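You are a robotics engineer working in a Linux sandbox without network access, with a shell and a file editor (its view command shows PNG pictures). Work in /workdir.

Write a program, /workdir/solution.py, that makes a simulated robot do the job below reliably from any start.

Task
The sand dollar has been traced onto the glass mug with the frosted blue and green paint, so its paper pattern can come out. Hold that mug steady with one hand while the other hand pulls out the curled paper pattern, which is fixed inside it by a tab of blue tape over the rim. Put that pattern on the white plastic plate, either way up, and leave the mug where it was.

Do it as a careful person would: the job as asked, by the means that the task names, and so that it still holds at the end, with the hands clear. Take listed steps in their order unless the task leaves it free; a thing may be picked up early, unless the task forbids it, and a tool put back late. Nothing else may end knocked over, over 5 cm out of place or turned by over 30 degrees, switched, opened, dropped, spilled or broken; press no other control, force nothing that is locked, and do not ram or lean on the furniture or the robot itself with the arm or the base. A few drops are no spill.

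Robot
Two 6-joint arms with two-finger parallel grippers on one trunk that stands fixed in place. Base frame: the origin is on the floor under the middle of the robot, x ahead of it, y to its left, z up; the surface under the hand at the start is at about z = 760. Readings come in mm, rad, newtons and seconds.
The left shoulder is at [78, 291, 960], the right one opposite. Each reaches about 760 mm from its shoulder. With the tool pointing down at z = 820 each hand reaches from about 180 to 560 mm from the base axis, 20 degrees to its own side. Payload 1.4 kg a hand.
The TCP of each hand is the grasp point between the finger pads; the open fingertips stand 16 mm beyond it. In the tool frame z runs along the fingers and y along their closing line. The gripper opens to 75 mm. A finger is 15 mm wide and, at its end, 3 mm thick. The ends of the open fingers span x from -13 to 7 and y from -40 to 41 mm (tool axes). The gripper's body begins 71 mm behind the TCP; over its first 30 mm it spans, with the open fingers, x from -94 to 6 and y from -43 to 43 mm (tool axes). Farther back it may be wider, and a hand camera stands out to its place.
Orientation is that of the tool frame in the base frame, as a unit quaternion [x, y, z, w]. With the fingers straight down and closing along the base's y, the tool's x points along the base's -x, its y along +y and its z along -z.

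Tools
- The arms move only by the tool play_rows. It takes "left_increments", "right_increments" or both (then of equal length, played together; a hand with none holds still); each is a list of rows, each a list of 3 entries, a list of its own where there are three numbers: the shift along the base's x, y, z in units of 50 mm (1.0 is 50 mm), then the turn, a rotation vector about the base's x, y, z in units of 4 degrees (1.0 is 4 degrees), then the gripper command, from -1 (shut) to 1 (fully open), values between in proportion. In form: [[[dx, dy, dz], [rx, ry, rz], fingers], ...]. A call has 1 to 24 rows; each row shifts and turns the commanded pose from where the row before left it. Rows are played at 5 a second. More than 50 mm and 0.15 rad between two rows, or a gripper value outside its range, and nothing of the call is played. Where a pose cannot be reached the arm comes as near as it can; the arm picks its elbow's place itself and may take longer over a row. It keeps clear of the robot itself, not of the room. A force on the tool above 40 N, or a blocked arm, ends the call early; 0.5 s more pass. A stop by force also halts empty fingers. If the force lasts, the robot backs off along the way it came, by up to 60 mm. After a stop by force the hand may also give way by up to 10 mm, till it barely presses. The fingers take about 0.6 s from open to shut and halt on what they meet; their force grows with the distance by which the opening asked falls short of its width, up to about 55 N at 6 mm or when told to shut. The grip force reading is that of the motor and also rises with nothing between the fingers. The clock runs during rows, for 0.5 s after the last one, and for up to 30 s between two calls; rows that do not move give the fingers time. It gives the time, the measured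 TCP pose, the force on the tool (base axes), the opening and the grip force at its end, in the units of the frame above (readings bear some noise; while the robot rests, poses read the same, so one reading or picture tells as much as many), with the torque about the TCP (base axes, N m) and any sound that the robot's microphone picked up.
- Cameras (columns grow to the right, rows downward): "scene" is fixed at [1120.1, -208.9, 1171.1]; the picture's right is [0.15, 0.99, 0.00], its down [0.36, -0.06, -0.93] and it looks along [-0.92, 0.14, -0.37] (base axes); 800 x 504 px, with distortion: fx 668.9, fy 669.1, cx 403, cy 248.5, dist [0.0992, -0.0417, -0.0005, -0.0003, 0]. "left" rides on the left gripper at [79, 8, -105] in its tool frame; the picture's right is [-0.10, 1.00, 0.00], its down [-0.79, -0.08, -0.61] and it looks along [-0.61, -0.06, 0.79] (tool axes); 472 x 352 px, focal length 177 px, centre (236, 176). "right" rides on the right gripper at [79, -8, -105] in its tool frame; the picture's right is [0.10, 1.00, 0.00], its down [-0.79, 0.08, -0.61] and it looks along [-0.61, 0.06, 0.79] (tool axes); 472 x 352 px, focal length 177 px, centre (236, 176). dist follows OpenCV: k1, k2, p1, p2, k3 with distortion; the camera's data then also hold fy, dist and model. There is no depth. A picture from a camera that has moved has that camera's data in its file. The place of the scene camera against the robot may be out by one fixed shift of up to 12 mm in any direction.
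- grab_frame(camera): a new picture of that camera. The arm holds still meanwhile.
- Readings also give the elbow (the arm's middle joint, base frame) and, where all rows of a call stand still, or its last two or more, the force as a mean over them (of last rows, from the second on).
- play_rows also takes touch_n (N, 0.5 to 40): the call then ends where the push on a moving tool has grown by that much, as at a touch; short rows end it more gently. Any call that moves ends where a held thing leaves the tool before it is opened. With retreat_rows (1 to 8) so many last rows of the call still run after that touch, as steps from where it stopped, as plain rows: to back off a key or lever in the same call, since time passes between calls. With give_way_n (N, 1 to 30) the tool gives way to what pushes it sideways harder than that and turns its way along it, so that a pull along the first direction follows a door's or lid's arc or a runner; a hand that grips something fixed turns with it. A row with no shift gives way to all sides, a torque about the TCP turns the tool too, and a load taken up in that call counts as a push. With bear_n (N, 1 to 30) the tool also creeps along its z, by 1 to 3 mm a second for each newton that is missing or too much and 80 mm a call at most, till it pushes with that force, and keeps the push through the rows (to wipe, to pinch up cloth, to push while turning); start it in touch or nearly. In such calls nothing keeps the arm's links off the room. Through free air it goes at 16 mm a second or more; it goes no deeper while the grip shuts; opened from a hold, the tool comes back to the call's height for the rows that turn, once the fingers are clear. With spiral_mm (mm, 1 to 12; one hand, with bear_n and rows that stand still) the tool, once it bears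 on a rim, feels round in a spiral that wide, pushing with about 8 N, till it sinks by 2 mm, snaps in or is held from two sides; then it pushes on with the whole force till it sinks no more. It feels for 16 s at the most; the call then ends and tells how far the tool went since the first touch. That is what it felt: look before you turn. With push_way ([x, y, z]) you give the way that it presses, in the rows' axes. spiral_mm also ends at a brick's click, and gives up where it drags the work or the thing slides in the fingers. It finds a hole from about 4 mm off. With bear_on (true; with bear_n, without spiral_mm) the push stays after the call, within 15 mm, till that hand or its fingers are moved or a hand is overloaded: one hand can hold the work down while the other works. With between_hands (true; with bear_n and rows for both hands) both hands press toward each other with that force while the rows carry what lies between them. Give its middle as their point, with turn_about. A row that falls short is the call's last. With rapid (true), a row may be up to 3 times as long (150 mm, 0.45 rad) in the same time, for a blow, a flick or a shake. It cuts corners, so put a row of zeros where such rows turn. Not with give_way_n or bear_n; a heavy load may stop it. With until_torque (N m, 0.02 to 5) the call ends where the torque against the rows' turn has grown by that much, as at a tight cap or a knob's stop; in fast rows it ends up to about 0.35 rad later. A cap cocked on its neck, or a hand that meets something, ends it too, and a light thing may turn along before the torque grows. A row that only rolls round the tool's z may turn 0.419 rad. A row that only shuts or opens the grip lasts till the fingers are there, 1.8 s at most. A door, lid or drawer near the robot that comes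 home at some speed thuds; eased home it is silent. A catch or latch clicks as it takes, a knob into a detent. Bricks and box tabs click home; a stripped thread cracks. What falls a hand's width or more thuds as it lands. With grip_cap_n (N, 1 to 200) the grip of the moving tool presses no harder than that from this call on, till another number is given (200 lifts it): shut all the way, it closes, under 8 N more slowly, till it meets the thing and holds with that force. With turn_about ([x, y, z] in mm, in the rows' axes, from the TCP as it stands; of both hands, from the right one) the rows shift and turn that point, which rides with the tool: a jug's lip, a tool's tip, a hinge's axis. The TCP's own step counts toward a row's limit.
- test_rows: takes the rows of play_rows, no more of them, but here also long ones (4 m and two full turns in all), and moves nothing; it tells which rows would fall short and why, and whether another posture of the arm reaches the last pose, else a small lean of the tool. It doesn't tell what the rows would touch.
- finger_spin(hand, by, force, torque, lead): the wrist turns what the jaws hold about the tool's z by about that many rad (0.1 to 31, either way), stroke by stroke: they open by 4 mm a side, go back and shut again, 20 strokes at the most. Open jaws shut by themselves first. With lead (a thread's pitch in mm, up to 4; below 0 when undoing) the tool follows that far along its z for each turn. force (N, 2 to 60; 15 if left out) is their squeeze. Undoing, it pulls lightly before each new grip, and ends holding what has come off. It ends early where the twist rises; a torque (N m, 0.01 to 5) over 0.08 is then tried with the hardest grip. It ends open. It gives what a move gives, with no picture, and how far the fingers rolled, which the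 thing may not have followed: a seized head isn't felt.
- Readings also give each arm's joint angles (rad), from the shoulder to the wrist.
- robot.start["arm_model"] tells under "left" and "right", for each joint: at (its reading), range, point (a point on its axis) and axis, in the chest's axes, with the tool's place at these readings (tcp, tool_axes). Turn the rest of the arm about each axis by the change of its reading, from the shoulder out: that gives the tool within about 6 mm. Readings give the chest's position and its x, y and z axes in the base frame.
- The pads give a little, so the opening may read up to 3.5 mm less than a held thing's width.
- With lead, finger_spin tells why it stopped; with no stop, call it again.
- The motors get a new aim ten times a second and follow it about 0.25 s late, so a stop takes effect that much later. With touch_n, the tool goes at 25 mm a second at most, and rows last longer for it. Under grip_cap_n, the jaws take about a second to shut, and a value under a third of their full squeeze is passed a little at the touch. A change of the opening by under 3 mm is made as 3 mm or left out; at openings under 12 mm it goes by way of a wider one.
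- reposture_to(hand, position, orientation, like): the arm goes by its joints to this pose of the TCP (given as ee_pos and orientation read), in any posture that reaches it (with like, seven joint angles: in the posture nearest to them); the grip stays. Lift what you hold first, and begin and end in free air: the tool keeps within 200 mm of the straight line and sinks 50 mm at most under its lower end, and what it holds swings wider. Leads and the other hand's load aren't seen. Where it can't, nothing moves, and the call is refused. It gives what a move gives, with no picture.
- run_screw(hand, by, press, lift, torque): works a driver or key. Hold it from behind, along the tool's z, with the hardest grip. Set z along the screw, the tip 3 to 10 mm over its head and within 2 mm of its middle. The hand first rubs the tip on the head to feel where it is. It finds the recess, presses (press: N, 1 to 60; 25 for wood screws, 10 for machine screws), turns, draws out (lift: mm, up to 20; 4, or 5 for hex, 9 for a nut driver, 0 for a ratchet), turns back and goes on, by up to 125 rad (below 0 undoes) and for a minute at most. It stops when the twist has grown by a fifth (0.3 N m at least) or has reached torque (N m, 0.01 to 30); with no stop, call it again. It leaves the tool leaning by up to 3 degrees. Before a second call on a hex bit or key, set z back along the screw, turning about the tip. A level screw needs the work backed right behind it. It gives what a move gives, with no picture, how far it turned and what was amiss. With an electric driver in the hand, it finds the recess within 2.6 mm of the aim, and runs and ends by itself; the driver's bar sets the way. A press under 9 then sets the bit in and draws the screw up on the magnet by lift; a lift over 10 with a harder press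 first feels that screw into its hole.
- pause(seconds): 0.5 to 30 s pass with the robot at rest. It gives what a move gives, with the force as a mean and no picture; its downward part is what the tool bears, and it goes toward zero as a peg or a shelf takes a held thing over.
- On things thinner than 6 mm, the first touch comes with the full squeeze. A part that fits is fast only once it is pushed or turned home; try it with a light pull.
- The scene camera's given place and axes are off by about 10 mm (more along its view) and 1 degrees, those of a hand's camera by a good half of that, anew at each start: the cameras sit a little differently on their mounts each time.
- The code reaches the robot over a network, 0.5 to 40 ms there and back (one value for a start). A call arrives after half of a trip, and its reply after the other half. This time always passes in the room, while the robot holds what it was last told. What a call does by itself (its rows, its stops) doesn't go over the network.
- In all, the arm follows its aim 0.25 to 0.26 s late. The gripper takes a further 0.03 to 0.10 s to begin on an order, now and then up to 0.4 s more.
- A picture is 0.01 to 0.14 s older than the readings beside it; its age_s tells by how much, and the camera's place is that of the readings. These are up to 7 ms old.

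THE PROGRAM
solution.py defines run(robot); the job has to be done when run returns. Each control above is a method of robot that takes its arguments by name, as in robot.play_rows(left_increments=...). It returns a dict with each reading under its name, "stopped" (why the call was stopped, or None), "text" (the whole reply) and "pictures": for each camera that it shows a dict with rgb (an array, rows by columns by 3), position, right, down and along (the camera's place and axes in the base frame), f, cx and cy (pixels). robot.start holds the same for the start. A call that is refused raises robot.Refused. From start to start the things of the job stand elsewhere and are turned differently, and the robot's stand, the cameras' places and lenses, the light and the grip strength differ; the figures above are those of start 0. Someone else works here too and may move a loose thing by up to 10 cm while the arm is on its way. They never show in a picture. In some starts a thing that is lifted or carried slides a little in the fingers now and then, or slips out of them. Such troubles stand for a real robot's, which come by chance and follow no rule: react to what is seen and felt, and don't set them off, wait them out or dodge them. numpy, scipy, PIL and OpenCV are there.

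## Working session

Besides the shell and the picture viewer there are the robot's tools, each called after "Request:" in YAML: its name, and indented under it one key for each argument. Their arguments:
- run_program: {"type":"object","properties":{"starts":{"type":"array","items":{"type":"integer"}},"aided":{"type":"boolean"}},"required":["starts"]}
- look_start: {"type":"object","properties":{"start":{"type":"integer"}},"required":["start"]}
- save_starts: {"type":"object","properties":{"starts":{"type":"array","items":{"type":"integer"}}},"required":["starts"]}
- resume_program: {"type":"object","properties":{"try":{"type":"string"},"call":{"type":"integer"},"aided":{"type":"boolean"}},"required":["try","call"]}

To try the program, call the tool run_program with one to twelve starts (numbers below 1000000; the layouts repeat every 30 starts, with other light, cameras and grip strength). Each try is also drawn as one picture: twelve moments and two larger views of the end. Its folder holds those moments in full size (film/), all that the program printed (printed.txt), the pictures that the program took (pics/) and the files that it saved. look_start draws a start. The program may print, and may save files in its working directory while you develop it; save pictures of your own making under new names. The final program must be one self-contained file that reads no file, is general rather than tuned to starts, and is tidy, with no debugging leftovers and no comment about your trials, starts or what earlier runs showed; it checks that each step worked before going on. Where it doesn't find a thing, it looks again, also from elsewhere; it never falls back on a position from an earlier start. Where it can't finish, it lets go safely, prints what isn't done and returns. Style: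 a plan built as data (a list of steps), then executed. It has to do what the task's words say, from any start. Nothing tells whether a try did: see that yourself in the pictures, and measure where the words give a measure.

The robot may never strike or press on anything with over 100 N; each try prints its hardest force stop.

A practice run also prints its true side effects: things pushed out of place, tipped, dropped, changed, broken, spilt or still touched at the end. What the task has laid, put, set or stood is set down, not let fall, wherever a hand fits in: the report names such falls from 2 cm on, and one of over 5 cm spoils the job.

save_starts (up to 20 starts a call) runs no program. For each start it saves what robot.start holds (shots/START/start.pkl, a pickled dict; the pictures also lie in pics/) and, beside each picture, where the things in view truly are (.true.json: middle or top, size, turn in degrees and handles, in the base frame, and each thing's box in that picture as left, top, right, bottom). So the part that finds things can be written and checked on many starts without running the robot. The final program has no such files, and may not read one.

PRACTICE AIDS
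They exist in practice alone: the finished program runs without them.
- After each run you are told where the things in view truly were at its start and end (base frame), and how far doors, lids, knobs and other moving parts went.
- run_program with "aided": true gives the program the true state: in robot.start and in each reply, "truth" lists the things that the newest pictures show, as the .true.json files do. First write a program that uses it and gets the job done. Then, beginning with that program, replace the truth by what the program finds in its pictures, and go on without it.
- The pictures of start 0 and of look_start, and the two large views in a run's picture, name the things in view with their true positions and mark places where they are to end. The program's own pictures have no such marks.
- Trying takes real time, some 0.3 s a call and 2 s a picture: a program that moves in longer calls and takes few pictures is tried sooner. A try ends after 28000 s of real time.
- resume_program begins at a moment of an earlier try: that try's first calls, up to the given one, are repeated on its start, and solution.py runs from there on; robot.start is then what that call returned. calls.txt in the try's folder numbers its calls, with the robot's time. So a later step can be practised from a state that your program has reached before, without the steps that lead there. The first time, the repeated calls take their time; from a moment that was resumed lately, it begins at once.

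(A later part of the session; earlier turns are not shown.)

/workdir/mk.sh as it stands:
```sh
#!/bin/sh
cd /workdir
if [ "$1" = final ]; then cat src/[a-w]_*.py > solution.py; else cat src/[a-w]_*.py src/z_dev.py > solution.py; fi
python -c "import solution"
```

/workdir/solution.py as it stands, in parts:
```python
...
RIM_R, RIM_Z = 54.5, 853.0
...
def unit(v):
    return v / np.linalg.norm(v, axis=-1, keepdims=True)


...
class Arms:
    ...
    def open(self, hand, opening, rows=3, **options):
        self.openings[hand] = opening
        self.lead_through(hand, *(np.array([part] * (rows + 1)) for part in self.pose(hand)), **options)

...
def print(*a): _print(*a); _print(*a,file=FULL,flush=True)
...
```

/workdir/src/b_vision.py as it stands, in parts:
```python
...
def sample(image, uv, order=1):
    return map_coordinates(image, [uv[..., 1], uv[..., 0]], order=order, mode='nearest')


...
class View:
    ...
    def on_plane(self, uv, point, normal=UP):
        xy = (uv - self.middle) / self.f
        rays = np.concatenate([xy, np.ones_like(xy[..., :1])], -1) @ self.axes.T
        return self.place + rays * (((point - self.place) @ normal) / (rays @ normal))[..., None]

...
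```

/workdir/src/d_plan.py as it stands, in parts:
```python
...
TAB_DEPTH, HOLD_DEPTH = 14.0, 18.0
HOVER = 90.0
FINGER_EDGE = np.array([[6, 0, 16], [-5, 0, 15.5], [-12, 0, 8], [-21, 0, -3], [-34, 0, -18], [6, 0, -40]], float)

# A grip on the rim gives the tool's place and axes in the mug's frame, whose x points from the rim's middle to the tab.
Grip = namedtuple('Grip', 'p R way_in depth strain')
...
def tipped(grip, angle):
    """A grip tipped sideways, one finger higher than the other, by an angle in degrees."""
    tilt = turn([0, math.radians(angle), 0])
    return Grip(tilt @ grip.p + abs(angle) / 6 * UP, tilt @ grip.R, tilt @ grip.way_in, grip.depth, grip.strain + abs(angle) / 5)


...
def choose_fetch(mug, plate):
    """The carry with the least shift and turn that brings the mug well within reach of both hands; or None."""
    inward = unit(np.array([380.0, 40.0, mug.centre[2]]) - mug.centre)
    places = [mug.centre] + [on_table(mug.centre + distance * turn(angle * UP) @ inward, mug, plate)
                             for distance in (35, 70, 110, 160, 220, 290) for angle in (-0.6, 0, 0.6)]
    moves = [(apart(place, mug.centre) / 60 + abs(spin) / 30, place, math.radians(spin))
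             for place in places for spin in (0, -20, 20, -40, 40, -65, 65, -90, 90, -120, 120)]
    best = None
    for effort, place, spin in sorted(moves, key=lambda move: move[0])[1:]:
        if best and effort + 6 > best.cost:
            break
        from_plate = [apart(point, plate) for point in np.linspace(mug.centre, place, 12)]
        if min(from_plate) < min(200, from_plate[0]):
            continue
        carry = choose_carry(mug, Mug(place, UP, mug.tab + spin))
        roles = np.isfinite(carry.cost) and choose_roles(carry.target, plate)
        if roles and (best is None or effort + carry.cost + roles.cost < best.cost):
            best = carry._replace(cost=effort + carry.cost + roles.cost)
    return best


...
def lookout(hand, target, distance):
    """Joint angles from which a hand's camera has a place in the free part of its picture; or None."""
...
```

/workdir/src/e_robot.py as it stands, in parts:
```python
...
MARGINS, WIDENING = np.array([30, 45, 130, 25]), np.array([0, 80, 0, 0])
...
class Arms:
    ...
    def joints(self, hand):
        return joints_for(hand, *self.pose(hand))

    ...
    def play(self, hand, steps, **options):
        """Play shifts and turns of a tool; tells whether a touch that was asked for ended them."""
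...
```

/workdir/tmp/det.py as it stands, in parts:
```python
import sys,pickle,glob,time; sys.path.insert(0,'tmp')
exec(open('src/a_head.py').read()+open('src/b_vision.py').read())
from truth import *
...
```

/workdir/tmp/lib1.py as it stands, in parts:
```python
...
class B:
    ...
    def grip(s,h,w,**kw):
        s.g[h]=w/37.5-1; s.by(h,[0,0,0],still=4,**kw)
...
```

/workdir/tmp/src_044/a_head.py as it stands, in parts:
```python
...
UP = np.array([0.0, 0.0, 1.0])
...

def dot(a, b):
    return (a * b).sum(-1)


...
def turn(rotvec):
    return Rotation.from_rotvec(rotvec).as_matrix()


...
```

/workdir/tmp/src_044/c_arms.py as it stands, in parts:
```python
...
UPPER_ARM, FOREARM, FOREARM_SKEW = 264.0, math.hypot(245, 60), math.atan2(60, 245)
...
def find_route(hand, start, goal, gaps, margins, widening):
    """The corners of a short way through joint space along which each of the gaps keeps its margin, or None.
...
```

```bash
cd /workdir; cp -r src tmp/src_071
python - <<'E'
import re
p='src/d_plan.py'; s=open(p).read()
s=s.replace("HOVER = 90.0\n","HOVER = 90.0\nEASY_REACH = np.array([380.0, 40.0, RIM_Z])  # where both hands work most freely\n")
s=s.replace("inward = unit(np.array([380.0, 40.0, mug.centre[2]]) - mug.centre)","inward = unit((EASY_REACH - mug.centre) * [1, 1, 0])")
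open(p,'w').write(s)
E
./mk.sh final; wc solution.py; awk 'length>128{print FILENAME": "FNR": "length}' solution.py
python - <<'E'
import ast,collections
src=open('/workdir/solution.py').read(); t=ast.parse(src)
loads=collections.Counter()
for n in ast.walk(t):
    if isinstance(n,ast.Name) and isinstance(n.ctx,ast.Load): loads[n.id]+=1
    if isinstance(n,ast.Attribute) and isinstance(n.ctx,ast.Load): loads[n.attr]+=1
for n in ast.walk(t):
    if isinstance(n,(ast.FunctionDef,ast.ClassDef)) and not loads[n.name] and not n.name.startswith('__'): print('unused def',n.name)
    if isinstance(n,ast.Name) and isinstance(n.ctx,ast.Store) and not loads[n.id] and n.id!='_': print('unused name',n.id,n.lineno)
    if isinstance(n,ast.Attribute) and isinstance(n.ctx,ast.Store) and not loads[n.attr]: print('unused attr',n.attr,n.lineno)
    if isinstance(n,(ast.Import,ast.ImportFrom)):
        for a in n.names:
            if not loads[a.asname or a.name]: print('unused import',a.name)
    if isinstance(n,ast.FunctionDef):
        used={m.id for m in ast.walk(n) if isinstance(m,ast.Name) and isinstance(m.ctx,ast.Load)}
        for a in n.args.args:
            if a.arg not in used and a.arg not in('self','_'): print('unused arg',n.name,a.arg)
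        for m in ast.walk(n):
            if isinstance(m,ast.Name) and isinstance(m.ctx,ast.Store) and m.id not in used and m.id!='_': print('unused local',n.name,m.id)
E
grep -n "open(\|pickle\|truth\|print(" solution.py; grep -n "#" solution.py
```

```text
 1385  9019 70234 solution.py
solution.py: 234: 130
solution.py: 423: 132
solution.py: 563: 129
solution.py: 625: 129
solution.py: 880: 131
solution.py: 939: 130
solution.py: 1008: 129
unused local ring_votes score
unused local ring_votes score
unused def run
unused def on_plane
953:    def open(self, hand, opening, rows=3, **options):
959:        self.open(hand, 0.0, 7, grip_cap_n=force)
1096:            self.arms.open(hand, RIM_OPENING)
1236:            arms.open(hand, arms.width(hand) + 8)
1304:            arms.open(hand, PICK_OPENING)
1377:            print(f"Couldn't {step.name}: {trouble}.")
1385:    print(f"Not done: {'; '.join(undone)}." if undone else 'Done.')
20:# The things' own measures.
68:# ------------------------------------------------------------------ seeing
70:# A finger's outline as its camera sees it, in the tool frame, with y counted from the pad.
376:# ------------------------------------------------------------------ the arms' geometry
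384:# Balls (x, y, z, radius in the tool frame) that cover fingers, gripper, wrist and camera.
529:# ------------------------------------------------------------------ choosing the grips
531:PINCH_R = TAB_R + 1  # the inner finger is to touch first: it keeps the tab from dropping onto the rim as the tape lets go
534:EASY_REACH = np.array([380.0, 40.0, RIM_Z])  # where both hands work most freely
537:# A grip on the rim gives the tool's place and axes in the mug's frame, whose x points from the rim's middle to the tab.
587:# The tab's ways out, in the mug's frame: straight up, or swerving aside once the tape is off.
785:# ------------------------------------------------------------------ moving
787:# The gaps to keep on the way to the other arm, the mug, the table and the trunk, and how fast they widen from a closer start.
789:LAG = np.array([3.5, 9.5, 6, 6.5, 5, 4]) / 1000  # how far friction keeps each joint behind its command
802:        self.leads = {hand: np.zeros(6) for hand in SIDE}  # how far the joints' commands are ahead of their readings
963:# ------------------------------------------------------------------ the job
971:SWING = 8.0  # how far a mug that is lifted by one side swings in under the hand
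984:        self.home, self.fetched = None, False  # where the mug stood when first gripped, and whether it's been carried off
985:        self.aloft = None  # the hand that has lifted the mug, and its height at the grip
987:        self.carrier, self.held = None, np.zeros((0, 3))  # the hand with the pattern, and its outline in the tool frame
988:        self.tools = SLANTS  # the tool's axes with which it can be laid down
989:        self.last_at = None  # where the pattern last was, once it's loose
990:        self.clear_height = 0.0  # how high that hand has to be before it moves off
991:        self.at_rim = {}  # the grips that hands are at, or on their way into
992:        self.failed = []  # the grips that went wrong, as (hand, grip)
993:        self.layings = 0  # how often a hand has set out to lay the pattern down
995:    # -------------------------------------------------------------- getting about
1022:    # -------------------------------------------------------------- finding the things
1061:    # -------------------------------------------------------------- working at the mug
1190:    # -------------------------------------------------------------- working at the plate
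1310:    # -------------------------------------------------------------- backing off
1331:# ------------------------------------------------------------------ the plan
1336:# What a trouble may have left to be done before anything else.
```

```bash
cd /workdir; for n in 234 423 563 625 880 939 1008; do sed -n "${n}p" solution.py; done; grep -n on_plane -r src/*.py | cut -c1-120
```

```text
        return np.clip((across - np.abs(gxx + gyy - across)) * sigma ** 2 - 0.4 * sigma * np.abs(gx * c + gy * s), 0, full) / full
    return UPPER_ARM + FOREARM - np.sqrt(UPPER_ARM ** 2 + FOREARM ** 2 + 2 * UPPER_ARM * FOREARM * np.cos(q[..., 2] - FOREARM_SKEW))
    return Grip(tilt @ grip.p + abs(angle) / 6 * UP, tilt @ grip.R, tilt @ grip.way_in, grip.depth, grip.strain + abs(angle) / 5)
    """The pose, from the middle of the plate's floor and with one of the given axes, that lays the pattern flattest; or None."""
        touched = self.play(hand, list(zip(np.diff(places + ahead - plain, axis=0), map(turn_between, axes, axes[1:]))), **options)
        routes = (find_route(hand, self.joints(hand), goal, gaps, *needs) for needs in ((MARGINS, WIDENING), (0.55 * MARGINS, 0)))
            goal = next((goal for goal in (lookout(hand, target, distance) for distance in distances) if goal is not None), None)
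src/b_vision.py:48:    def on_plane(self, uv, point, normal=UP):
```

```bash
cd /workdir; python - <<'E'
def sub(p,a,b):
    s=open(p).read(); assert s.count(a)==1,(p,a,s.count(a)); open(p,'w').write(s.replace(a,b))
sub('src/b_vision.py','''    def on_plane(self, uv, point, normal=UP):
        xy = (uv - self.middle) / self.f
        rays = np.concatenate([xy, np.ones_like(xy[..., :1])], -1) @ self.axes.T
        return self.place + rays * (((point - self.place) @ normal) / (rays @ normal))[..., None]

''','')
sub('src/b_vision.py','''        return np.clip((across - np.abs(gxx + gyy - across)) * sigma ** 2 - 0.4 * sigma * np.abs(gx * c + gy * s), 0, full) / full
''','''        valley = (across - np.abs(gxx + gyy - across)) * sigma ** 2
        return np.clip(valley - 0.4 * sigma * np.abs(gx * c + gy * s), 0, full) / full
''')
sub('src/c_arms.py','''    return UPPER_ARM + FOREARM - np.sqrt(UPPER_ARM ** 2 + FOREARM ** 2 + 2 * UPPER_ARM * FOREARM * np.cos(q[..., 2] - FOREARM_SKEW))
''','''    bend = q[..., 2] - FOREARM_SKEW
    return UPPER_ARM + FOREARM - np.sqrt(UPPER_ARM ** 2 + FOREARM ** 2 + 2 * UPPER_ARM * FOREARM * np.cos(bend))
''')
sub('src/d_plan.py','''    tilt = turn([0, math.radians(angle), 0])
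    return Grip(tilt @ grip.p + abs(angle) / 6 * UP, tilt @ grip.R, tilt @ grip.way_in, grip.depth, grip.strain + abs(angle) / 5)
''','''    tilt, amount = turn([0, math.radians(angle), 0]), abs(angle)
    return Grip(tilt @ grip.p + amount / 6 * UP, tilt @ grip.R, tilt @ grip.way_in, grip.depth, grip.strain + amount / 5)
''')
sub('src/d_plan.py','''"""The pose, from the middle of the plate's floor and with one of the given axes, that lays the pattern flattest; or None."""''',
 '''"""The pose from the middle of the plate's floor, with one of the given axes, that lays the pattern flattest; or None."""''')
sub('src/e_robot.py','''        touched = self.play(hand, list(zip(np.diff(places + ahead - plain, axis=0), map(turn_between, axes, axes[1:]))), **options)
''','''        shifts = np.diff(places + ahead - plain, axis=0)
        touched = self.play(hand, list(zip(shifts, map(turn_between, axes, axes[1:]))), **options)
''')
sub('src/e_robot.py','''        routes = (find_route(hand, self.joints(hand), goal, gaps, *needs) for needs in ((MARGINS, WIDENING), (0.55 * MARGINS, 0)))
        corners = next((route for route in routes if route is not None), None)
''','''        corners = first_found(find_route(hand, self.joints(hand), goal, gaps, *needs)
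                              for needs in ((MARGINS, WIDENING), (0.55 * MARGINS, 0)))
''')
sub('src/f_job.py','''            goal = next((goal for goal in (lookout(hand, target, distance) for distance in distances) if goal is not None), None)
''','''            goal = first_found(lookout(hand, target, distance) for distance in distances)
''')
sub('src/a_head.py','''def dot(a, b):''','''def first_found(results):
    return next((result for result in results if result is not None), None)


def dot(a, b):''')
E
./mk.sh final; awk 'length>127{print FILENAME": "FNR": "length}' solution.py; python - <<'E'
import random
random.seed(90210)
used={642332,281104,759185,382446,811688,708729,956471,857234,757338,670969,936680,551061,145700,869090,494000,694730,553037,39437,844697,364182,920652,349915,668575,805400}
first=[58522, 856104, 487736, 792808, 957359, 274827, 667975, 80973, 915613, 184182, 141287, 395470]
rest=[l for l in range(30) if l not in {s%30 for s in first}]
random.shuffle(rest)
more=rest+random.sample(range(30),6)
more=[random.randrange(400,33000)*30+l for l in more]
assert not set(more)&used
print(first); print(more[:12]); print(more[12:])
E
```

```text
solution.py: 146: 128
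[58522, 856104, 487736, 792808, 957359, 274827, 667975, 80973, 915613, 184182, 141287, 395470]
[509524, 246436, 246966, 838039, 41229, 333398, 876191, 676638, 756945, 962271, 167543, 407880]
[768092, 765755, 387254, 353330, 678757, 925291, 546667, 87790, 641720, 689246, 620481, 355852]
```

Request:
run_program:
  starts: [58522,856104,487736,792808,957359,274827,667975,80973,915613,184182,141287,395470]

```text
start 58522: the program ran to its end; ended at 126 s after 69 calls; force stops 0; side effects: none; picture: runs/072_start58522/film.png
truly, at the start (base frame, mm): painted glass mug middle [465.0, -10.0, 807.0], turned -71.0 degrees; taped pattern middle [439.0, -57.0, 822.0], turned -71.0 degrees; plastic plate middle [409.0, -374.0, 769.0], turned 33.0 degrees; masking tape roll middle [691.0, 309.0, 772.0], turned -65.0 degrees; blank glass mug middle [613.0, 681.0, 807.0], turned 70.0 degrees; mixing cup middle [620.0, -385.0, 780.0], turned -90.0 degrees; stirring stick middle [570.0, -500.0, 761.0], turned -84.0 degrees; primer cap middle [758.0, 271.0, 841.0], turned -6.0 degrees; primer bottle middle [758.0, 271.0, 803.0], turned -6.0 degrees
truly, at the end (base frame, mm): painted glass mug middle [466.0, -8.0, 807.0], turned -72.0 degrees; taped pattern middle [412.0, -364.0, 774.0], turned -120.0 degrees; plastic plate middle [409.0, -374.0, 769.0], turned 33.0 degrees; stirring stick middle [570.0, -500.0, 761.0], turned -84.0 degrees; mixing cup middle [620.0, -385.0, 780.0], turned -90.0 degrees
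truly, parts that move: grey bottle flip lid turns from 0 (shut) to 150 (open) degrees: -0 at the start, -0 to -0 on the way, -0 at the end; white bottle flip lid turns from 0 (shut) to 150 (open) degrees: -0 at the start, -0 to -0 on the way, -0 at the end; flow medium bottle flip lid turns from 0 (shut) to 150 (open) degrees: -0 at the start, -0 to -0 on the way, -0 at the end
Done.

start 856104: the program ran to its end; ended at 112 s after 61 calls; force stops 0; side effects: none; picture: runs/072_start856104/film.png
truly, at the start (base frame, mm): painted glass mug middle [384.0, 163.0, 807.0], turned -157.0 degrees; taped pattern middle [335.0, 186.0, 822.0], turned -157.0 degrees; plastic plate middle [352.0, -141.0, 769.0], turned 67.0 degrees; masking tape roll middle [691.0, 309.0, 772.0], turned -65.0 degrees; primer bottle middle [758.0, 272.0, 803.0], turned -6.0 degrees; upturned paint cap middle [745.0, 121.0, 768.0], turned -70.0 degrees
truly, at the end (base frame, mm): painted glass mug middle [380.0, 162.0, 807.0], turned -151.0 degrees; taped pattern middle [350.0, -125.0, 774.0], turned 176.0 degrees; plastic plate middle [352.0, -141.0, 769.0], turned 67.0 degrees; stirring stick middle [570.0, -500.0, 761.0], turned -84.0 degrees; mixing cup middle [620.0, -385.0, 780.0], turned -90.0 degrees
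Done.

start 487736: the program ran to its end; ended at 176 s after 93 calls; force stops 0; side effects: none; picture: runs/072_start487736/film.png
truly, at the start (base frame, mm): painted glass mug middle [361.0, 1.0, 807.0], turned -152.0 degrees; taped pattern middle [311.0, 19.0, 822.0], turned -152.0 degrees; plastic plate middle [433.0, -314.0, 769.0], turned -163.0 degrees; mixing cup middle [620.0, -435.0, 780.0], turned -90.0 degrees
truly, at the end (base frame, mm): painted glass mug middle [355.0, 1.0, 807.0], turned -144.0 degrees; taped pattern middle [419.0, -311.0, 774.0], turned -99.0 degrees; plastic plate middle [433.0, -314.0, 769.0], turned -163.0 degrees; stirring stick middle [570.0, -550.0, 761.0], turned -84.0 degrees; mixing cup middle [620.0, -435.0, 780.0], turned -90.0 degrees
Couldn't pull the pattern out: the left hand didn't get to its place.
Done.

start 792808: the program ran to its end; ended at 124 s after 66 calls; force stops 0; side effects: none; picture: runs/072_start792808/film.png
truly, at the start (base frame, mm): painted glass mug middle [423.0, 49.0, 807.0], turned -78.0 degrees; taped pattern middle [391.0, 6.0, 822.0], turned -78.0 degrees; plastic plate middle [463.0, -300.0, 769.0], turned 24.0 degrees; mixing cup middle [670.0, -385.0, 780.0], turned -90.0 degrees; stirring stick middle [620.0, -500.0, 761.0], turned -84.0 degrees
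truly, at the end (base frame, mm): painted glass mug middle [421.0, 47.0, 807.0], turned -77.0 degrees; taped pattern middle [449.0, -307.0, 769.0], turned 149.0 degrees; plastic plate middle [463.0, -300.0, 769.0], turned 24.0 degrees; stirring stick middle [620.0, -500.0, 761.0], turned -84.0 degrees
Done.

start 957359: the program ran to its end; ended at 123 s after 66 calls; force stops 0; side effects: none; picture: runs/072_start957359/film.png
truly, at the start (base frame, mm): painted glass mug middle [451.0, 126.0, 807.0], turned -161.0 degrees; taped pattern middle [405.0, 152.0, 822.0], turned -161.0 degrees; plastic plate middle [415.0, -220.0, 769.0], turned 173.0 degrees; mixing cup middle [620.0, -335.0, 780.0], turned -90.0 degrees
truly, at the end (base frame, mm): painted glass mug middle [450.0, 128.0, 807.0], turned -158.0 degrees; taped pattern middle [406.0, -224.0, 769.0], turned 40.0 degrees; plastic plate middle [415.0, -220.0, 769.0], turned 173.0 degrees; stirring stick middle [570.0, -450.0, 761.0], turned -84.0 degrees; mixing cup middle [620.0, -335.0, 780.0], turned -90.0 degrees
truly, parts that move: grey bottle flip lid turns from 0 (shut) to 150 (open) degrees: -0 at the start, -0 to -0 on the way, -0 at the end; flow medium bottle flip lid turns from 0 (shut) to 150 (open) degrees: -0 at the start, -0 to -0 on the way, -0 at the end; white bottle flip lid turns from 0 (shut) to 150 (open) degrees: -0 at the start, -0 to -0 on the way, -0 at the end
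Done.

start 274827: the program ran to its end; ended at 127 s after 66 calls; force stops 0; side effects: none; picture: runs/072_start274827/film.png
truly, at the start (base frame, mm): painted glass mug middle [506.0, 240.0, 807.0], turned -128.0 degrees; taped pattern middle [452.0, 237.0, 822.0], turned -128.0 degrees; plastic plate middle [455.0, -120.0, 769.0], turned -16.0 degrees
truly, at the end (base frame, mm): painted glass mug middle [503.0, 240.0, 807.0], turned -125.0 degrees; taped pattern middle [451.0, -136.0, 769.0], turned 103.0 degrees; plastic plate middle [455.0, -120.0, 769.0], turned -16.0 degrees; stirring stick middle [620.0, -500.0, 761.0], turned -84.0 degrees
truly, parts that move: grey bottle flip lid turns from 0 (shut) to 150 (open) degrees: -0 at the start, -0 to -0 on the way, -0 at the end
Done.

start 667975: the program ran to its end; ended at 120 s after 62 calls; force stops 0; side effects: none; picture: runs/072_start667975/film.png
truly, at the start (base frame, mm): painted glass mug middle [520.0, 215.0, 807.0], turned -75.0 degrees; taped pattern middle [490.0, 170.0, 822.0], turned -75.0 degrees; plastic plate middle [428.0, -200.0, 769.0], turned -59.0 degrees; blank glass mug middle [663.0, 681.0, 807.0], turned 70.0 degrees
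truly, at the end (base frame, mm): painted glass mug middle [525.0, 213.0, 807.0], turned -76.0 degrees; taped pattern middle [431.0, -197.0, 774.0], turned -82.0 degrees; plastic plate middle [429.0, -201.0, 769.0], turned -59.0 degrees; stirring stick middle [620.0, -500.0, 761.0], turned -84.0 degrees
truly, parts that move: grey bottle flip lid turns from 0 (shut) to 150 (open) degrees: -0 at the start, -0 to -0 on the way, -0 at the end
Done.

start 80973: the program ran to its end; ended at 109 s after 60 calls; force stops 0; side effects: none; picture: runs/072_start80973/film.png
truly, at the start (base frame, mm): painted glass mug middle [414.0, 130.0, 807.0], turned -35.0 degrees; taped pattern middle [420.0, 77.0, 822.0], turned -35.0 degrees; plastic plate middle [460.0, -245.0, 769.0], turned -54.0 degrees; mixing cup middle [670.0, -385.0, 780.0], turned -90.0 degrees
truly, at the end (base frame, mm): painted glass mug middle [420.0, 129.0, 807.0], turned -33.0 degrees; taped pattern middle [447.0, -247.0, 774.0], turned -16.0 degrees; plastic plate middle [460.0, -245.0, 769.0], turned -54.0 degrees; stirring stick middle [620.0, -500.0, 761.0], turned -84.0 degrees
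truly, parts that move: grey bottle flip lid turns from 0 (shut) to 150 (open) degrees: -0 at the start, -0 to -0 on the way, -0 at the end
Done.

start 915613: the program ran to its end; ended at 135 s after 70 calls; force stops 0; side effects: none; picture: runs/072_start915613/film.png
truly, at the start (base frame, mm): painted glass mug middle [451.0, 105.0, 807.0], turned -64.0 degrees; taped pattern middle [431.0, 56.0, 822.0], turned -64.0 degrees; plastic plate middle [545.0, -208.0, 769.0], turned -93.0 degrees; mixing cup middle [720.0, -385.0, 780.0], turned -90.0 degrees; blank glass mug middle [713.0, 681.0, 807.0], turned 70.0 degrees
truly, at the end (base frame, mm): painted glass mug middle [453.0, 106.0, 807.0], turned -65.0 degrees; taped pattern middle [538.0, -205.0, 774.0], turned -71.0 degrees; plastic plate middle [545.0, -208.0, 769.0], turned -93.0 degrees
Done.

start 184182: the program ran to its end; ended at 217 s after 104 calls; force stops 0; side effects: none; picture: runs/072_start184182/film.png
truly, at the start (base frame, mm): painted glass mug middle [533.0, -181.0, 807.0], turned -154.0 degrees; taped pattern middle [484.0, -160.0, 822.0], turned -154.0 degrees; plastic plate middle [461.0, -407.0, 769.0], turned 98.0 degrees; stirring stick middle [670.0, -550.0, 761.0], turned -84.0 degrees; mixing cup middle [720.0, -435.0, 780.0], turned -90.0 degrees
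truly, at the end (base frame, mm): painted glass mug middle [525.0, -183.0, 807.0], turned -157.0 degrees; taped pattern middle [449.0, -413.0, 769.0], turned 66.0 degrees; plastic plate middle [461.0, -407.0, 769.0], turned 98.0 degrees
Done.

start 141287: the program ran to its end; ended at 196 s after 102 calls; force stops 0; side effects: none; picture: runs/072_start141287/film.png
truly, at the start (base frame, mm): painted glass mug middle [519.0, 291.0, 807.0], turned -75.0 degrees; taped pattern middle [489.0, 246.0, 822.0], turned -75.0 degrees; plastic plate middle [441.0, -18.0, 769.0], turned -160.0 degrees
truly, at the end (base frame, mm): painted glass mug middle [522.0, 288.0, 807.0], turned -76.0 degrees; taped pattern middle [435.0, -21.0, 769.0], turned 172.0 degrees; plastic plate middle [441.0, -18.0, 769.0], turned -160.0 degrees; stirring stick middle [620.0, -450.0, 761.0], turned -84.0 degrees
truly, parts that move: grey bottle flip lid turns from 0 (shut) to 150 (open) degrees: -0 at the start, -0 to -0 on the way, -0 at the end
Done.

start 395470: the program ran to its end; ended at 160 s after 86 calls; force stops 0; side effects: none; picture: runs/072_start395470/film.png
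truly, at the start (base frame, mm): painted glass mug middle [452.0, 266.0, 807.0], turned 48.0 degrees; taped pattern middle [506.0, 265.0, 822.0], turned 48.0 degrees; plastic plate middle [476.0, -61.0, 769.0], turned -162.0 degrees
truly, at the end (base frame, mm): painted glass mug middle [459.0, 279.0, 807.0], turned 62.0 degrees; taped pattern middle [461.0, -55.0, 774.0], turned -59.0 degrees; plastic plate middle [477.0, -63.0, 769.0], turned -162.0 degrees; stirring stick middle [620.0, -500.0, 761.0], turned -84.0 degrees
Couldn't hold the mug: the right fingers missed their grip on the rim.
Done.
```

View /workdir/runs/072_start487736/film.png

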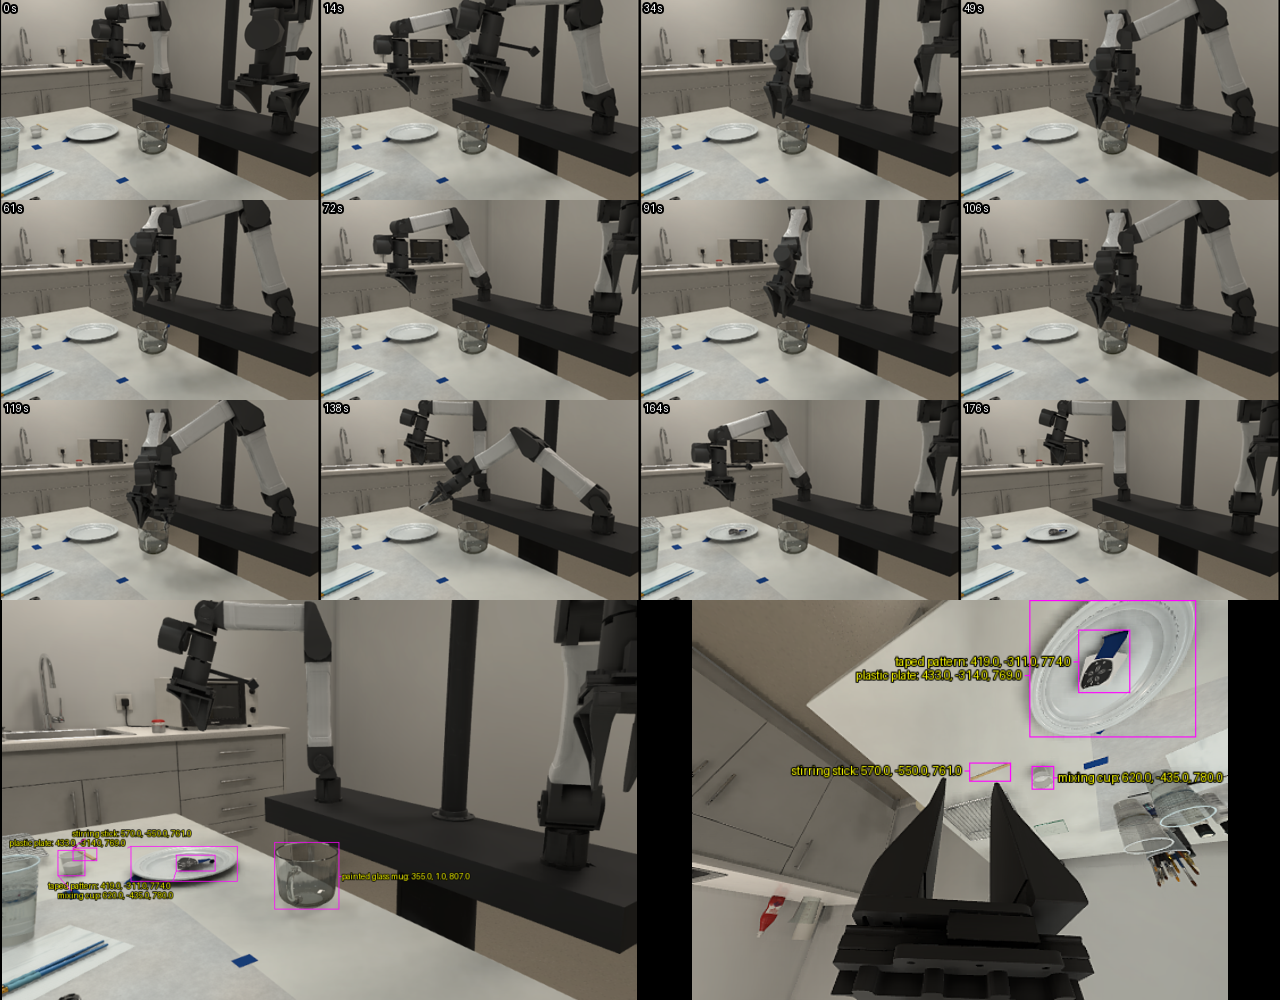

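View /workdir/runs/072_start395470/film.png

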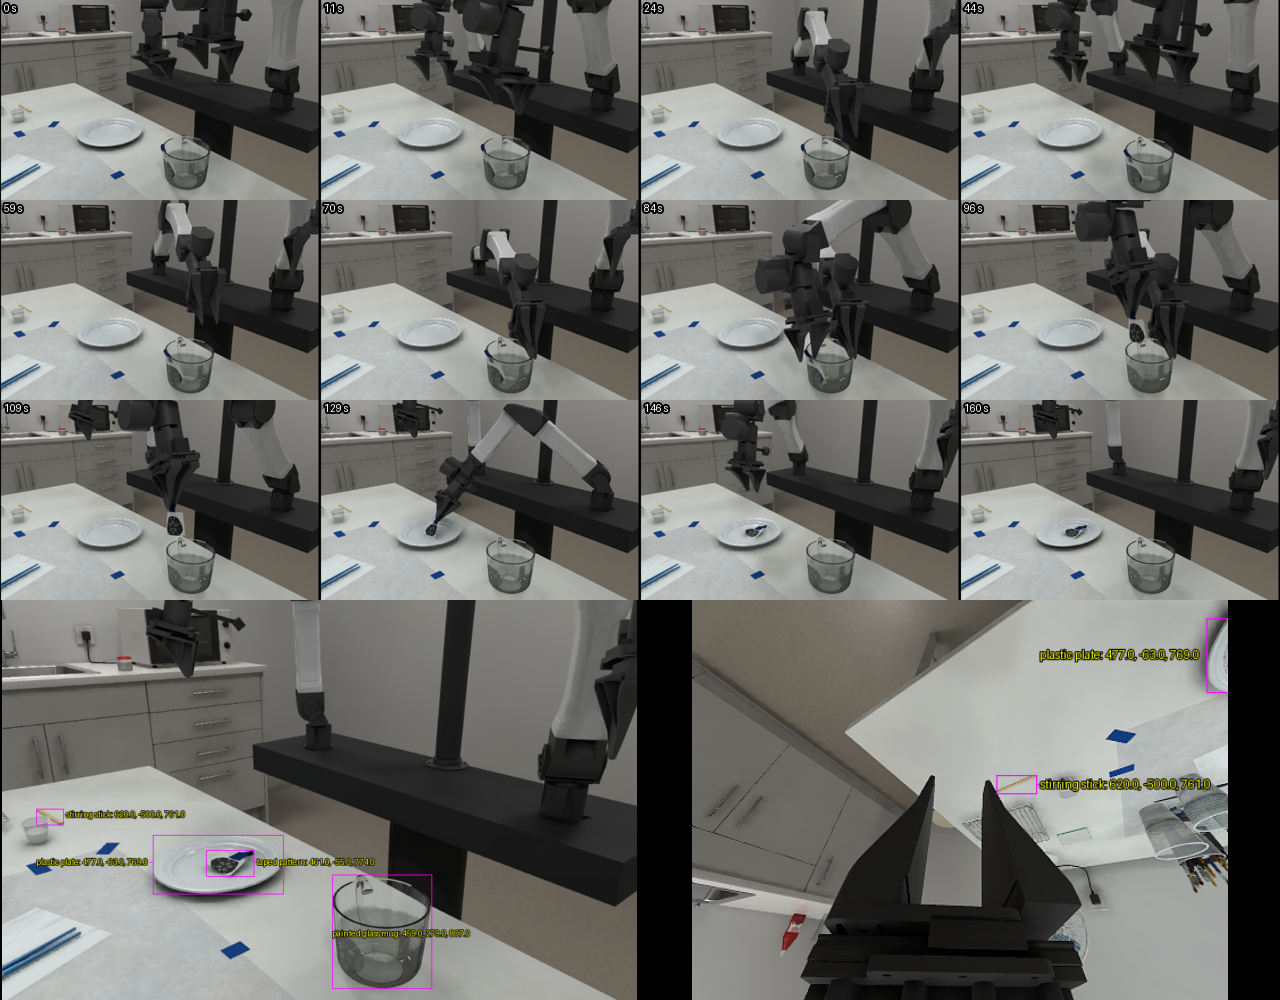

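```bash
cd /workdir; head -c 6000 runs/072_start395470/calls.txt; ls runs/072_start395470/pics | head -60; echo; head -c 6000 runs/072_start487736/calls.txt; ls runs/072_start487736/pics | grep png
```

```text
1 0.1 s grab_frame
2 1.8 s grab_frame
3 2.2 s grab_frame
4 5.6 s play_rows
5 5.6 s grab_frame
6 7.3 s grab_frame
7 10.8 s play_rows
8 10.8 s grab_frame
9 15.3 s play_rows
10 18.3 s play_rows
11 18.3 s grab_frame
12 22.4 s play_rows
13 22.4 s grab_frame
14 23.8 s play_rows
15 23.8 s grab_frame
16 25.5 s play_rows
17 26.2 s play_rows
18 27.0 s play_rows
19 30.1 s play_rows
20 31.8 s play_rows
21 34.1 s play_rows
22 37.3 s play_rows
23 37.3 s grab_frame
24 40.3 s play_rows
25 40.3 s grab_frame
26 44.1 s play_rows
27 44.1 s grab_frame
28 47.2 s play_rows
29 47.2 s grab_frame
30 51.7 s play_rows
31 54.7 s play_rows
32 54.8 s grab_frame
33 59.0 s play_rows
34 59.0 s grab_frame
35 64.1 s play_rows
36 64.2 s grab_frame
37 66.1 s play_rows
38 66.8 s play_rows
39 70.1 s play_rows
40 73.0 s play_rows
41 73.0 s grab_frame
42 77.0 s play_rows
43 77.0 s grab_frame
44 80.4 s play_rows
45 80.4 s grab_frame
46 84.2 s play_rows
47 84.9 s play_rows
48 88.2 s play_rows
49 90.0 s play_rows
50 91.4 s play_rows
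51 92.5 s play_rows
52 94.0 s play_rows
53 95.7 s play_rows
54 97.6 s play_rows
55 98.9 s play_rows
56 100.2 s play_rows
57 102.9 s play_rows
58 109.0 s play_rows
59 109.9 s play_rows
60 115.6 s play_rows
61 118.9 s play_rows
62 118.9 s grab_frame
63 121.8 s play_rows
64 121.8 s grab_frame
65 123.4 s play_rows
66 124.5 s play_rows
67 125.2 s play_rows
68 126.0 s play_rows
69 126.7 s play_rows
70 127.4 s play_rows
71 128.1 s play_rows
72 128.8 s play_rows
73 131.0 s play_rows
74 132.1 s play_rows
75 134.6 s play_rows
76 135.9 s play_rows
77 137.9 s play_rows
78 142.8 s play_rows
79 146.3 s play_rows
80 146.3 s grab_frame
81 149.5 s play_rows
82 149.5 s grab_frame
83 152.3 s play_rows
84 152.3 s grab_frame
85 156.4 s play_rows
86 159.9 s play_rows
000_left.json
000_left.png
000_right.json
000_right.png
000_scene.json
000_scene.png
001_left.json
001_left.png
002_right.json
002_right.png
003_left.json
003_left.png
006_right.json
006_right.png
007_left.json
007_left.png
010_left.json
010_left.png
014_right.json
014_right.png
016_right.json
016_right.png
019_right.json
019_right.png
029_right.json
029_right.png
031_right.json
031_right.png
034_left.json
034_left.png
036_left.json
036_left.png
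040_right.json
040_right.png
043_right.json
043_right.png
046_right.json
046_right.png
052_left.json
052_left.png
055_left.json
055_left.png
057_left.json
057_left.png
080_left.json
080_left.png
083_left.json
083_left.png
102_right.json
102_right.png
104_left.json
104_left.png
106_left.json
106_left.png

1 0.1 s grab_frame
2 0.8 s grab_frame
3 1.2 s grab_frame
4 3.3 s grab_frame
5 6.7 s play_rows
6 6.7 s grab_frame
7 8.2 s grab_frame
8 9.9 s grab_frame
9 14.1 s play_rows
10 14.1 s grab_frame
11 18.5 s play_rows
12 21.3 s play_rows
13 21.3 s grab_frame
14 26.7 s play_rows
15 26.7 s grab_frame
16 30.4 s play_rows
17 30.4 s grab_frame
18 34.0 s play_rows
19 34.0 s grab_frame
20 37.8 s play_rows
21 38.5 s play_rows
22 41.9 s play_rows
23 45.5 s play_rows
24 45.5 s grab_frame
25 49.1 s play_rows
26 49.1 s grab_frame
27 52.2 s play_rows
28 52.3 s grab_frame
29 55.3 s play_rows
30 56.4 s play_rows
31 58.0 s play_rows
32 59.3 s play_rows
33 61.2 s play_rows
34 63.6 s play_rows
35 63.6 s grab_frame
36 66.5 s play_rows
37 66.6 s grab_frame
38 71.8 s play_rows
39 74.3 s play_rows
40 74.3 s grab_frame
41 77.3 s play_rows
42 77.3 s grab_frame
43 83.9 s play_rows
44 83.9 s grab_frame
45 87.4 s play_rows
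46 87.4 s grab_frame
47 90.8 s play_rows
48 90.9 s grab_frame
49 94.4 s play_rows
50 95.1 s play_rows
51 98.4 s play_rows
52 102.0 s play_rows
53 102.0 s grab_frame
54 105.8 s play_rows
55 105.8 s grab_frame
56 109.3 s play_rows
57 109.4 s grab_frame
58 112.7 s play_rows
59 113.5 s play_rows
60 116.8 s play_rows
61 118.2 s play_rows
62 119.3 s play_rows
63 120.5 s play_rows
64 122.0 s play_rows
65 123.5 s play_rows
66 125.5 s play_rows
67 126.6 s play_rows
68 128.0 s play_rows
69 129.9 s play_rows
70 133.3 s play_rows
71 137.6 s play_rows
72 137.6 s grab_frame
73 140.4 s play_rows
74 140.5 s grab_frame
75 142.2 s play_rows
76 142.9 s play_rows
77 144.1 s play_rows
78 144.8 s play_rows
79 145.7 s play_rows
80 147.4 s play_rows
81 148.8 s play_rows
82 151.4 s play_rows
83 152.9 s play_rows
84 154.7 s play_rows
85 160.1 s play_rows
86 161.2 s play_rows
87 163.7 s play_rows
88 163.8 s grab_frame
89 167.7 s play_rows
90 167.7 s grab_frame
91 170.6 s play_rows
92 170.6 s grab_frame
93 176.0 s play_rows
000_left.png
000_right.png
000_scene.png
001_left.png
002_right.png
003_left.png
004_right.png
007_right.png
008_left.png
009_right.png
012_left.png
016_right.png
019_right.png
021_right.png
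024_right.png
030_left.png
033_left.png
035_left.png
044_right.png
047_right.png
051_right.png
054_right.png
057_right.png
059_right.png
062_right.png
068_left.png
071_left.png
073_left.png
092_left.png
094_left.png
111_right.png
113_right.png
115_right.png
```

```bash
cd /workdir; python - <<'E'
import cv2,numpy as np
rows=[]
for d,ns in (('runs/072_start395470/pics',['014_right','016_right','019_right']),('runs/072_start487736/pics',['030_left','033_left','035_left'])):
    rows.append(np.hstack([cv2.resize(cv2.imread(f'{d}/{n}.png'),None,fx=1.35,fy=1.35,interpolation=cv2.INTER_CUBIC) for n in ns]))
cv2.imwrite('z.png',np.vstack(rows))
E
```

```text
(no output)
```

View /workdir/z.png

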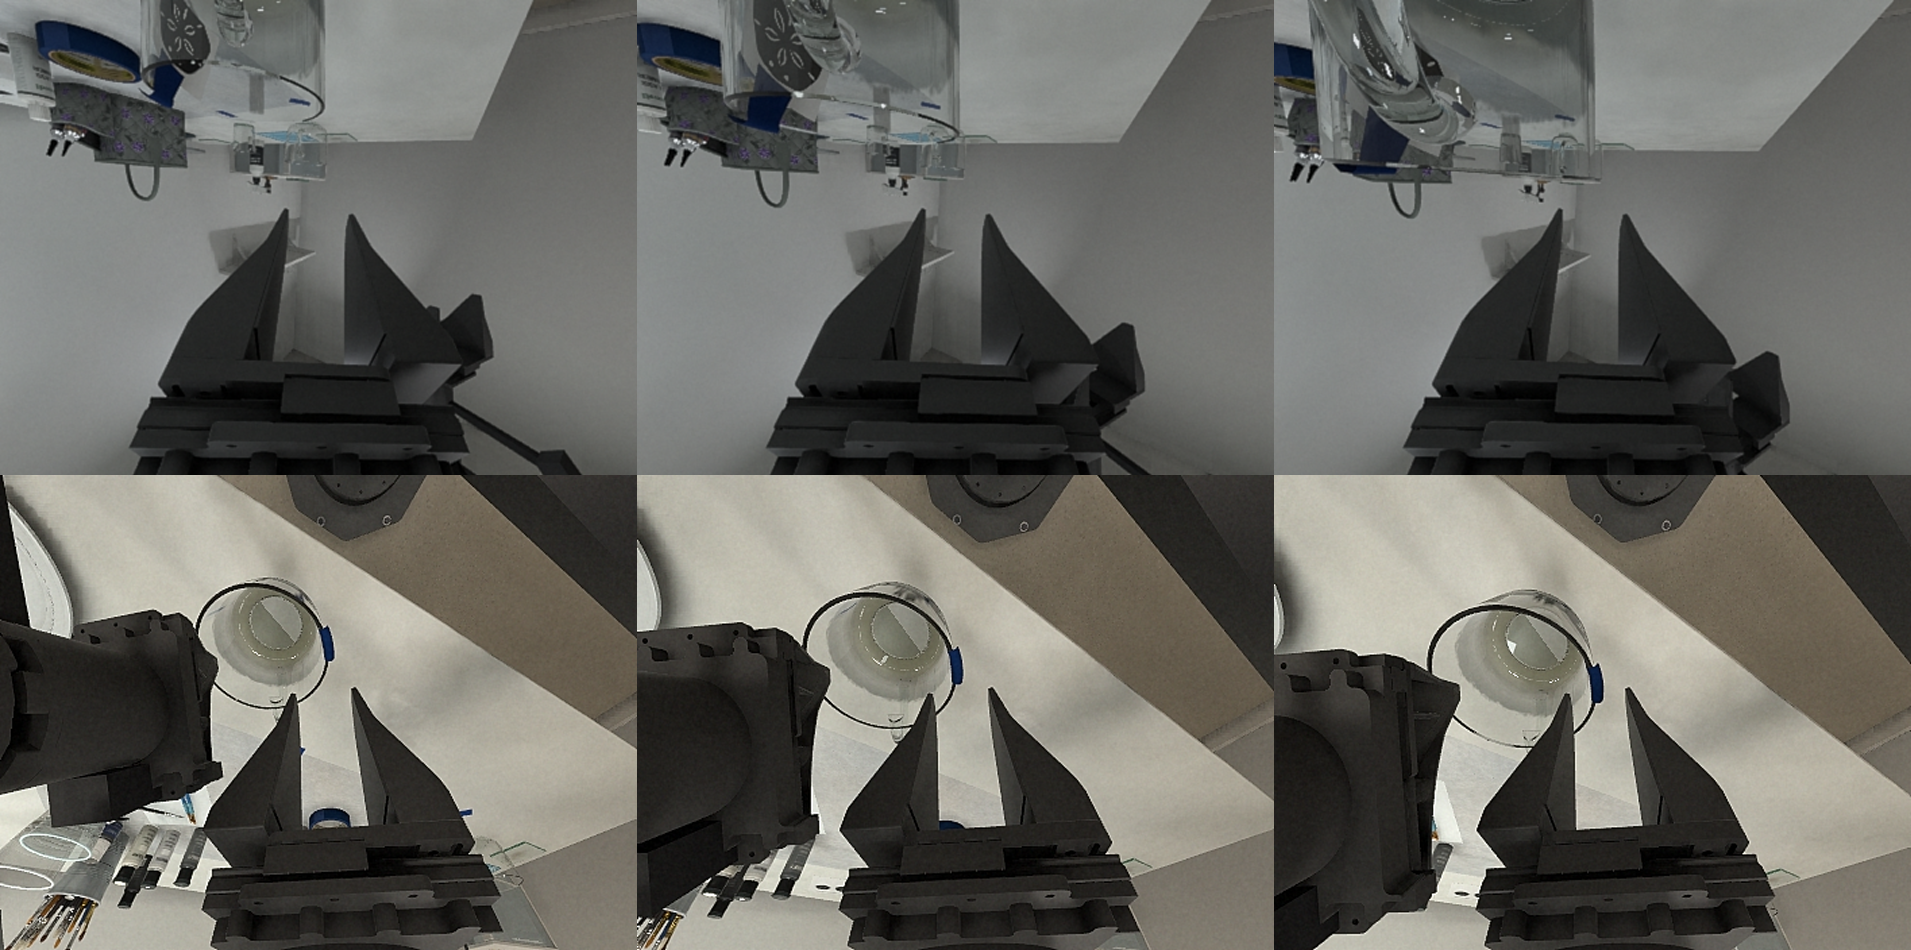

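```bash
cd /workdir; cp solution.py tmp/final_072.py; ./mk.sh
```

```text
(no output)
```

Request:
run_program:
  starts: [395470,487736]

```text
start 395470: the program ran to its end; ended at 114 s after 67 calls; force stops 0; side effects: none; picture: runs/073_start395470/film.png
truly, at the start (base frame, mm): painted glass mug middle [452.0, 266.0, 807.0], turned 48.0 degrees; taped pattern middle [506.0, 265.0, 822.0], turned 48.0 degrees; plastic plate middle [476.0, -61.0, 769.0], turned -162.0 degrees
truly, at the end (base frame, mm): painted glass mug middle [456.0, 273.0, 807.0], turned 57.0 degrees; taped pattern middle [424.0, -58.0, 780.0], turned -57.0 degrees; plastic plate middle [479.0, -63.0, 769.0], turned -162.0 degrees; stirring stick middle [620.0, -500.0, 761.0], turned -84.0 degrees
roles left 11.1 (354, 18) (181, 66) 0.0 
Done.

start 487736: the program ran to its end; ended at 164 s after 97 calls; force stops 0; side effects: none; picture: runs/073_start487736/film.png
truly, at the start (base frame, mm): painted glass mug middle [361.0, 1.0, 807.0], turned -152.0 degrees; taped pattern middle [311.0, 19.0, 822.0], turned -152.0 degrees; plastic plate middle [433.0, -314.0, 769.0], turned -163.0 degrees; mixing cup middle [620.0, -435.0, 780.0], turned -90.0 degrees
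truly, at the end (base frame, mm): painted glass mug middle [356.0, 2.0, 807.0], turned -144.0 degrees; taped pattern middle [418.0, -310.0, 774.0], turned -98.0 degrees; plastic plate middle [433.0, -315.0, 769.0], turned -163.0 degrees; stirring stick middle [570.0, -550.0, 761.0], turned -84.0 degrees; mixing cup middle [620.0, -435.0, 780.0], turned -90.0 degrees
roles left 6.1 (5, 0) (179, 38) 0.0 
Couldn't pull the pattern out: the left hand didn't get to its place.
roles left 6.7 (5, -12) (164, 34) 0.0 fetched
Done.
```

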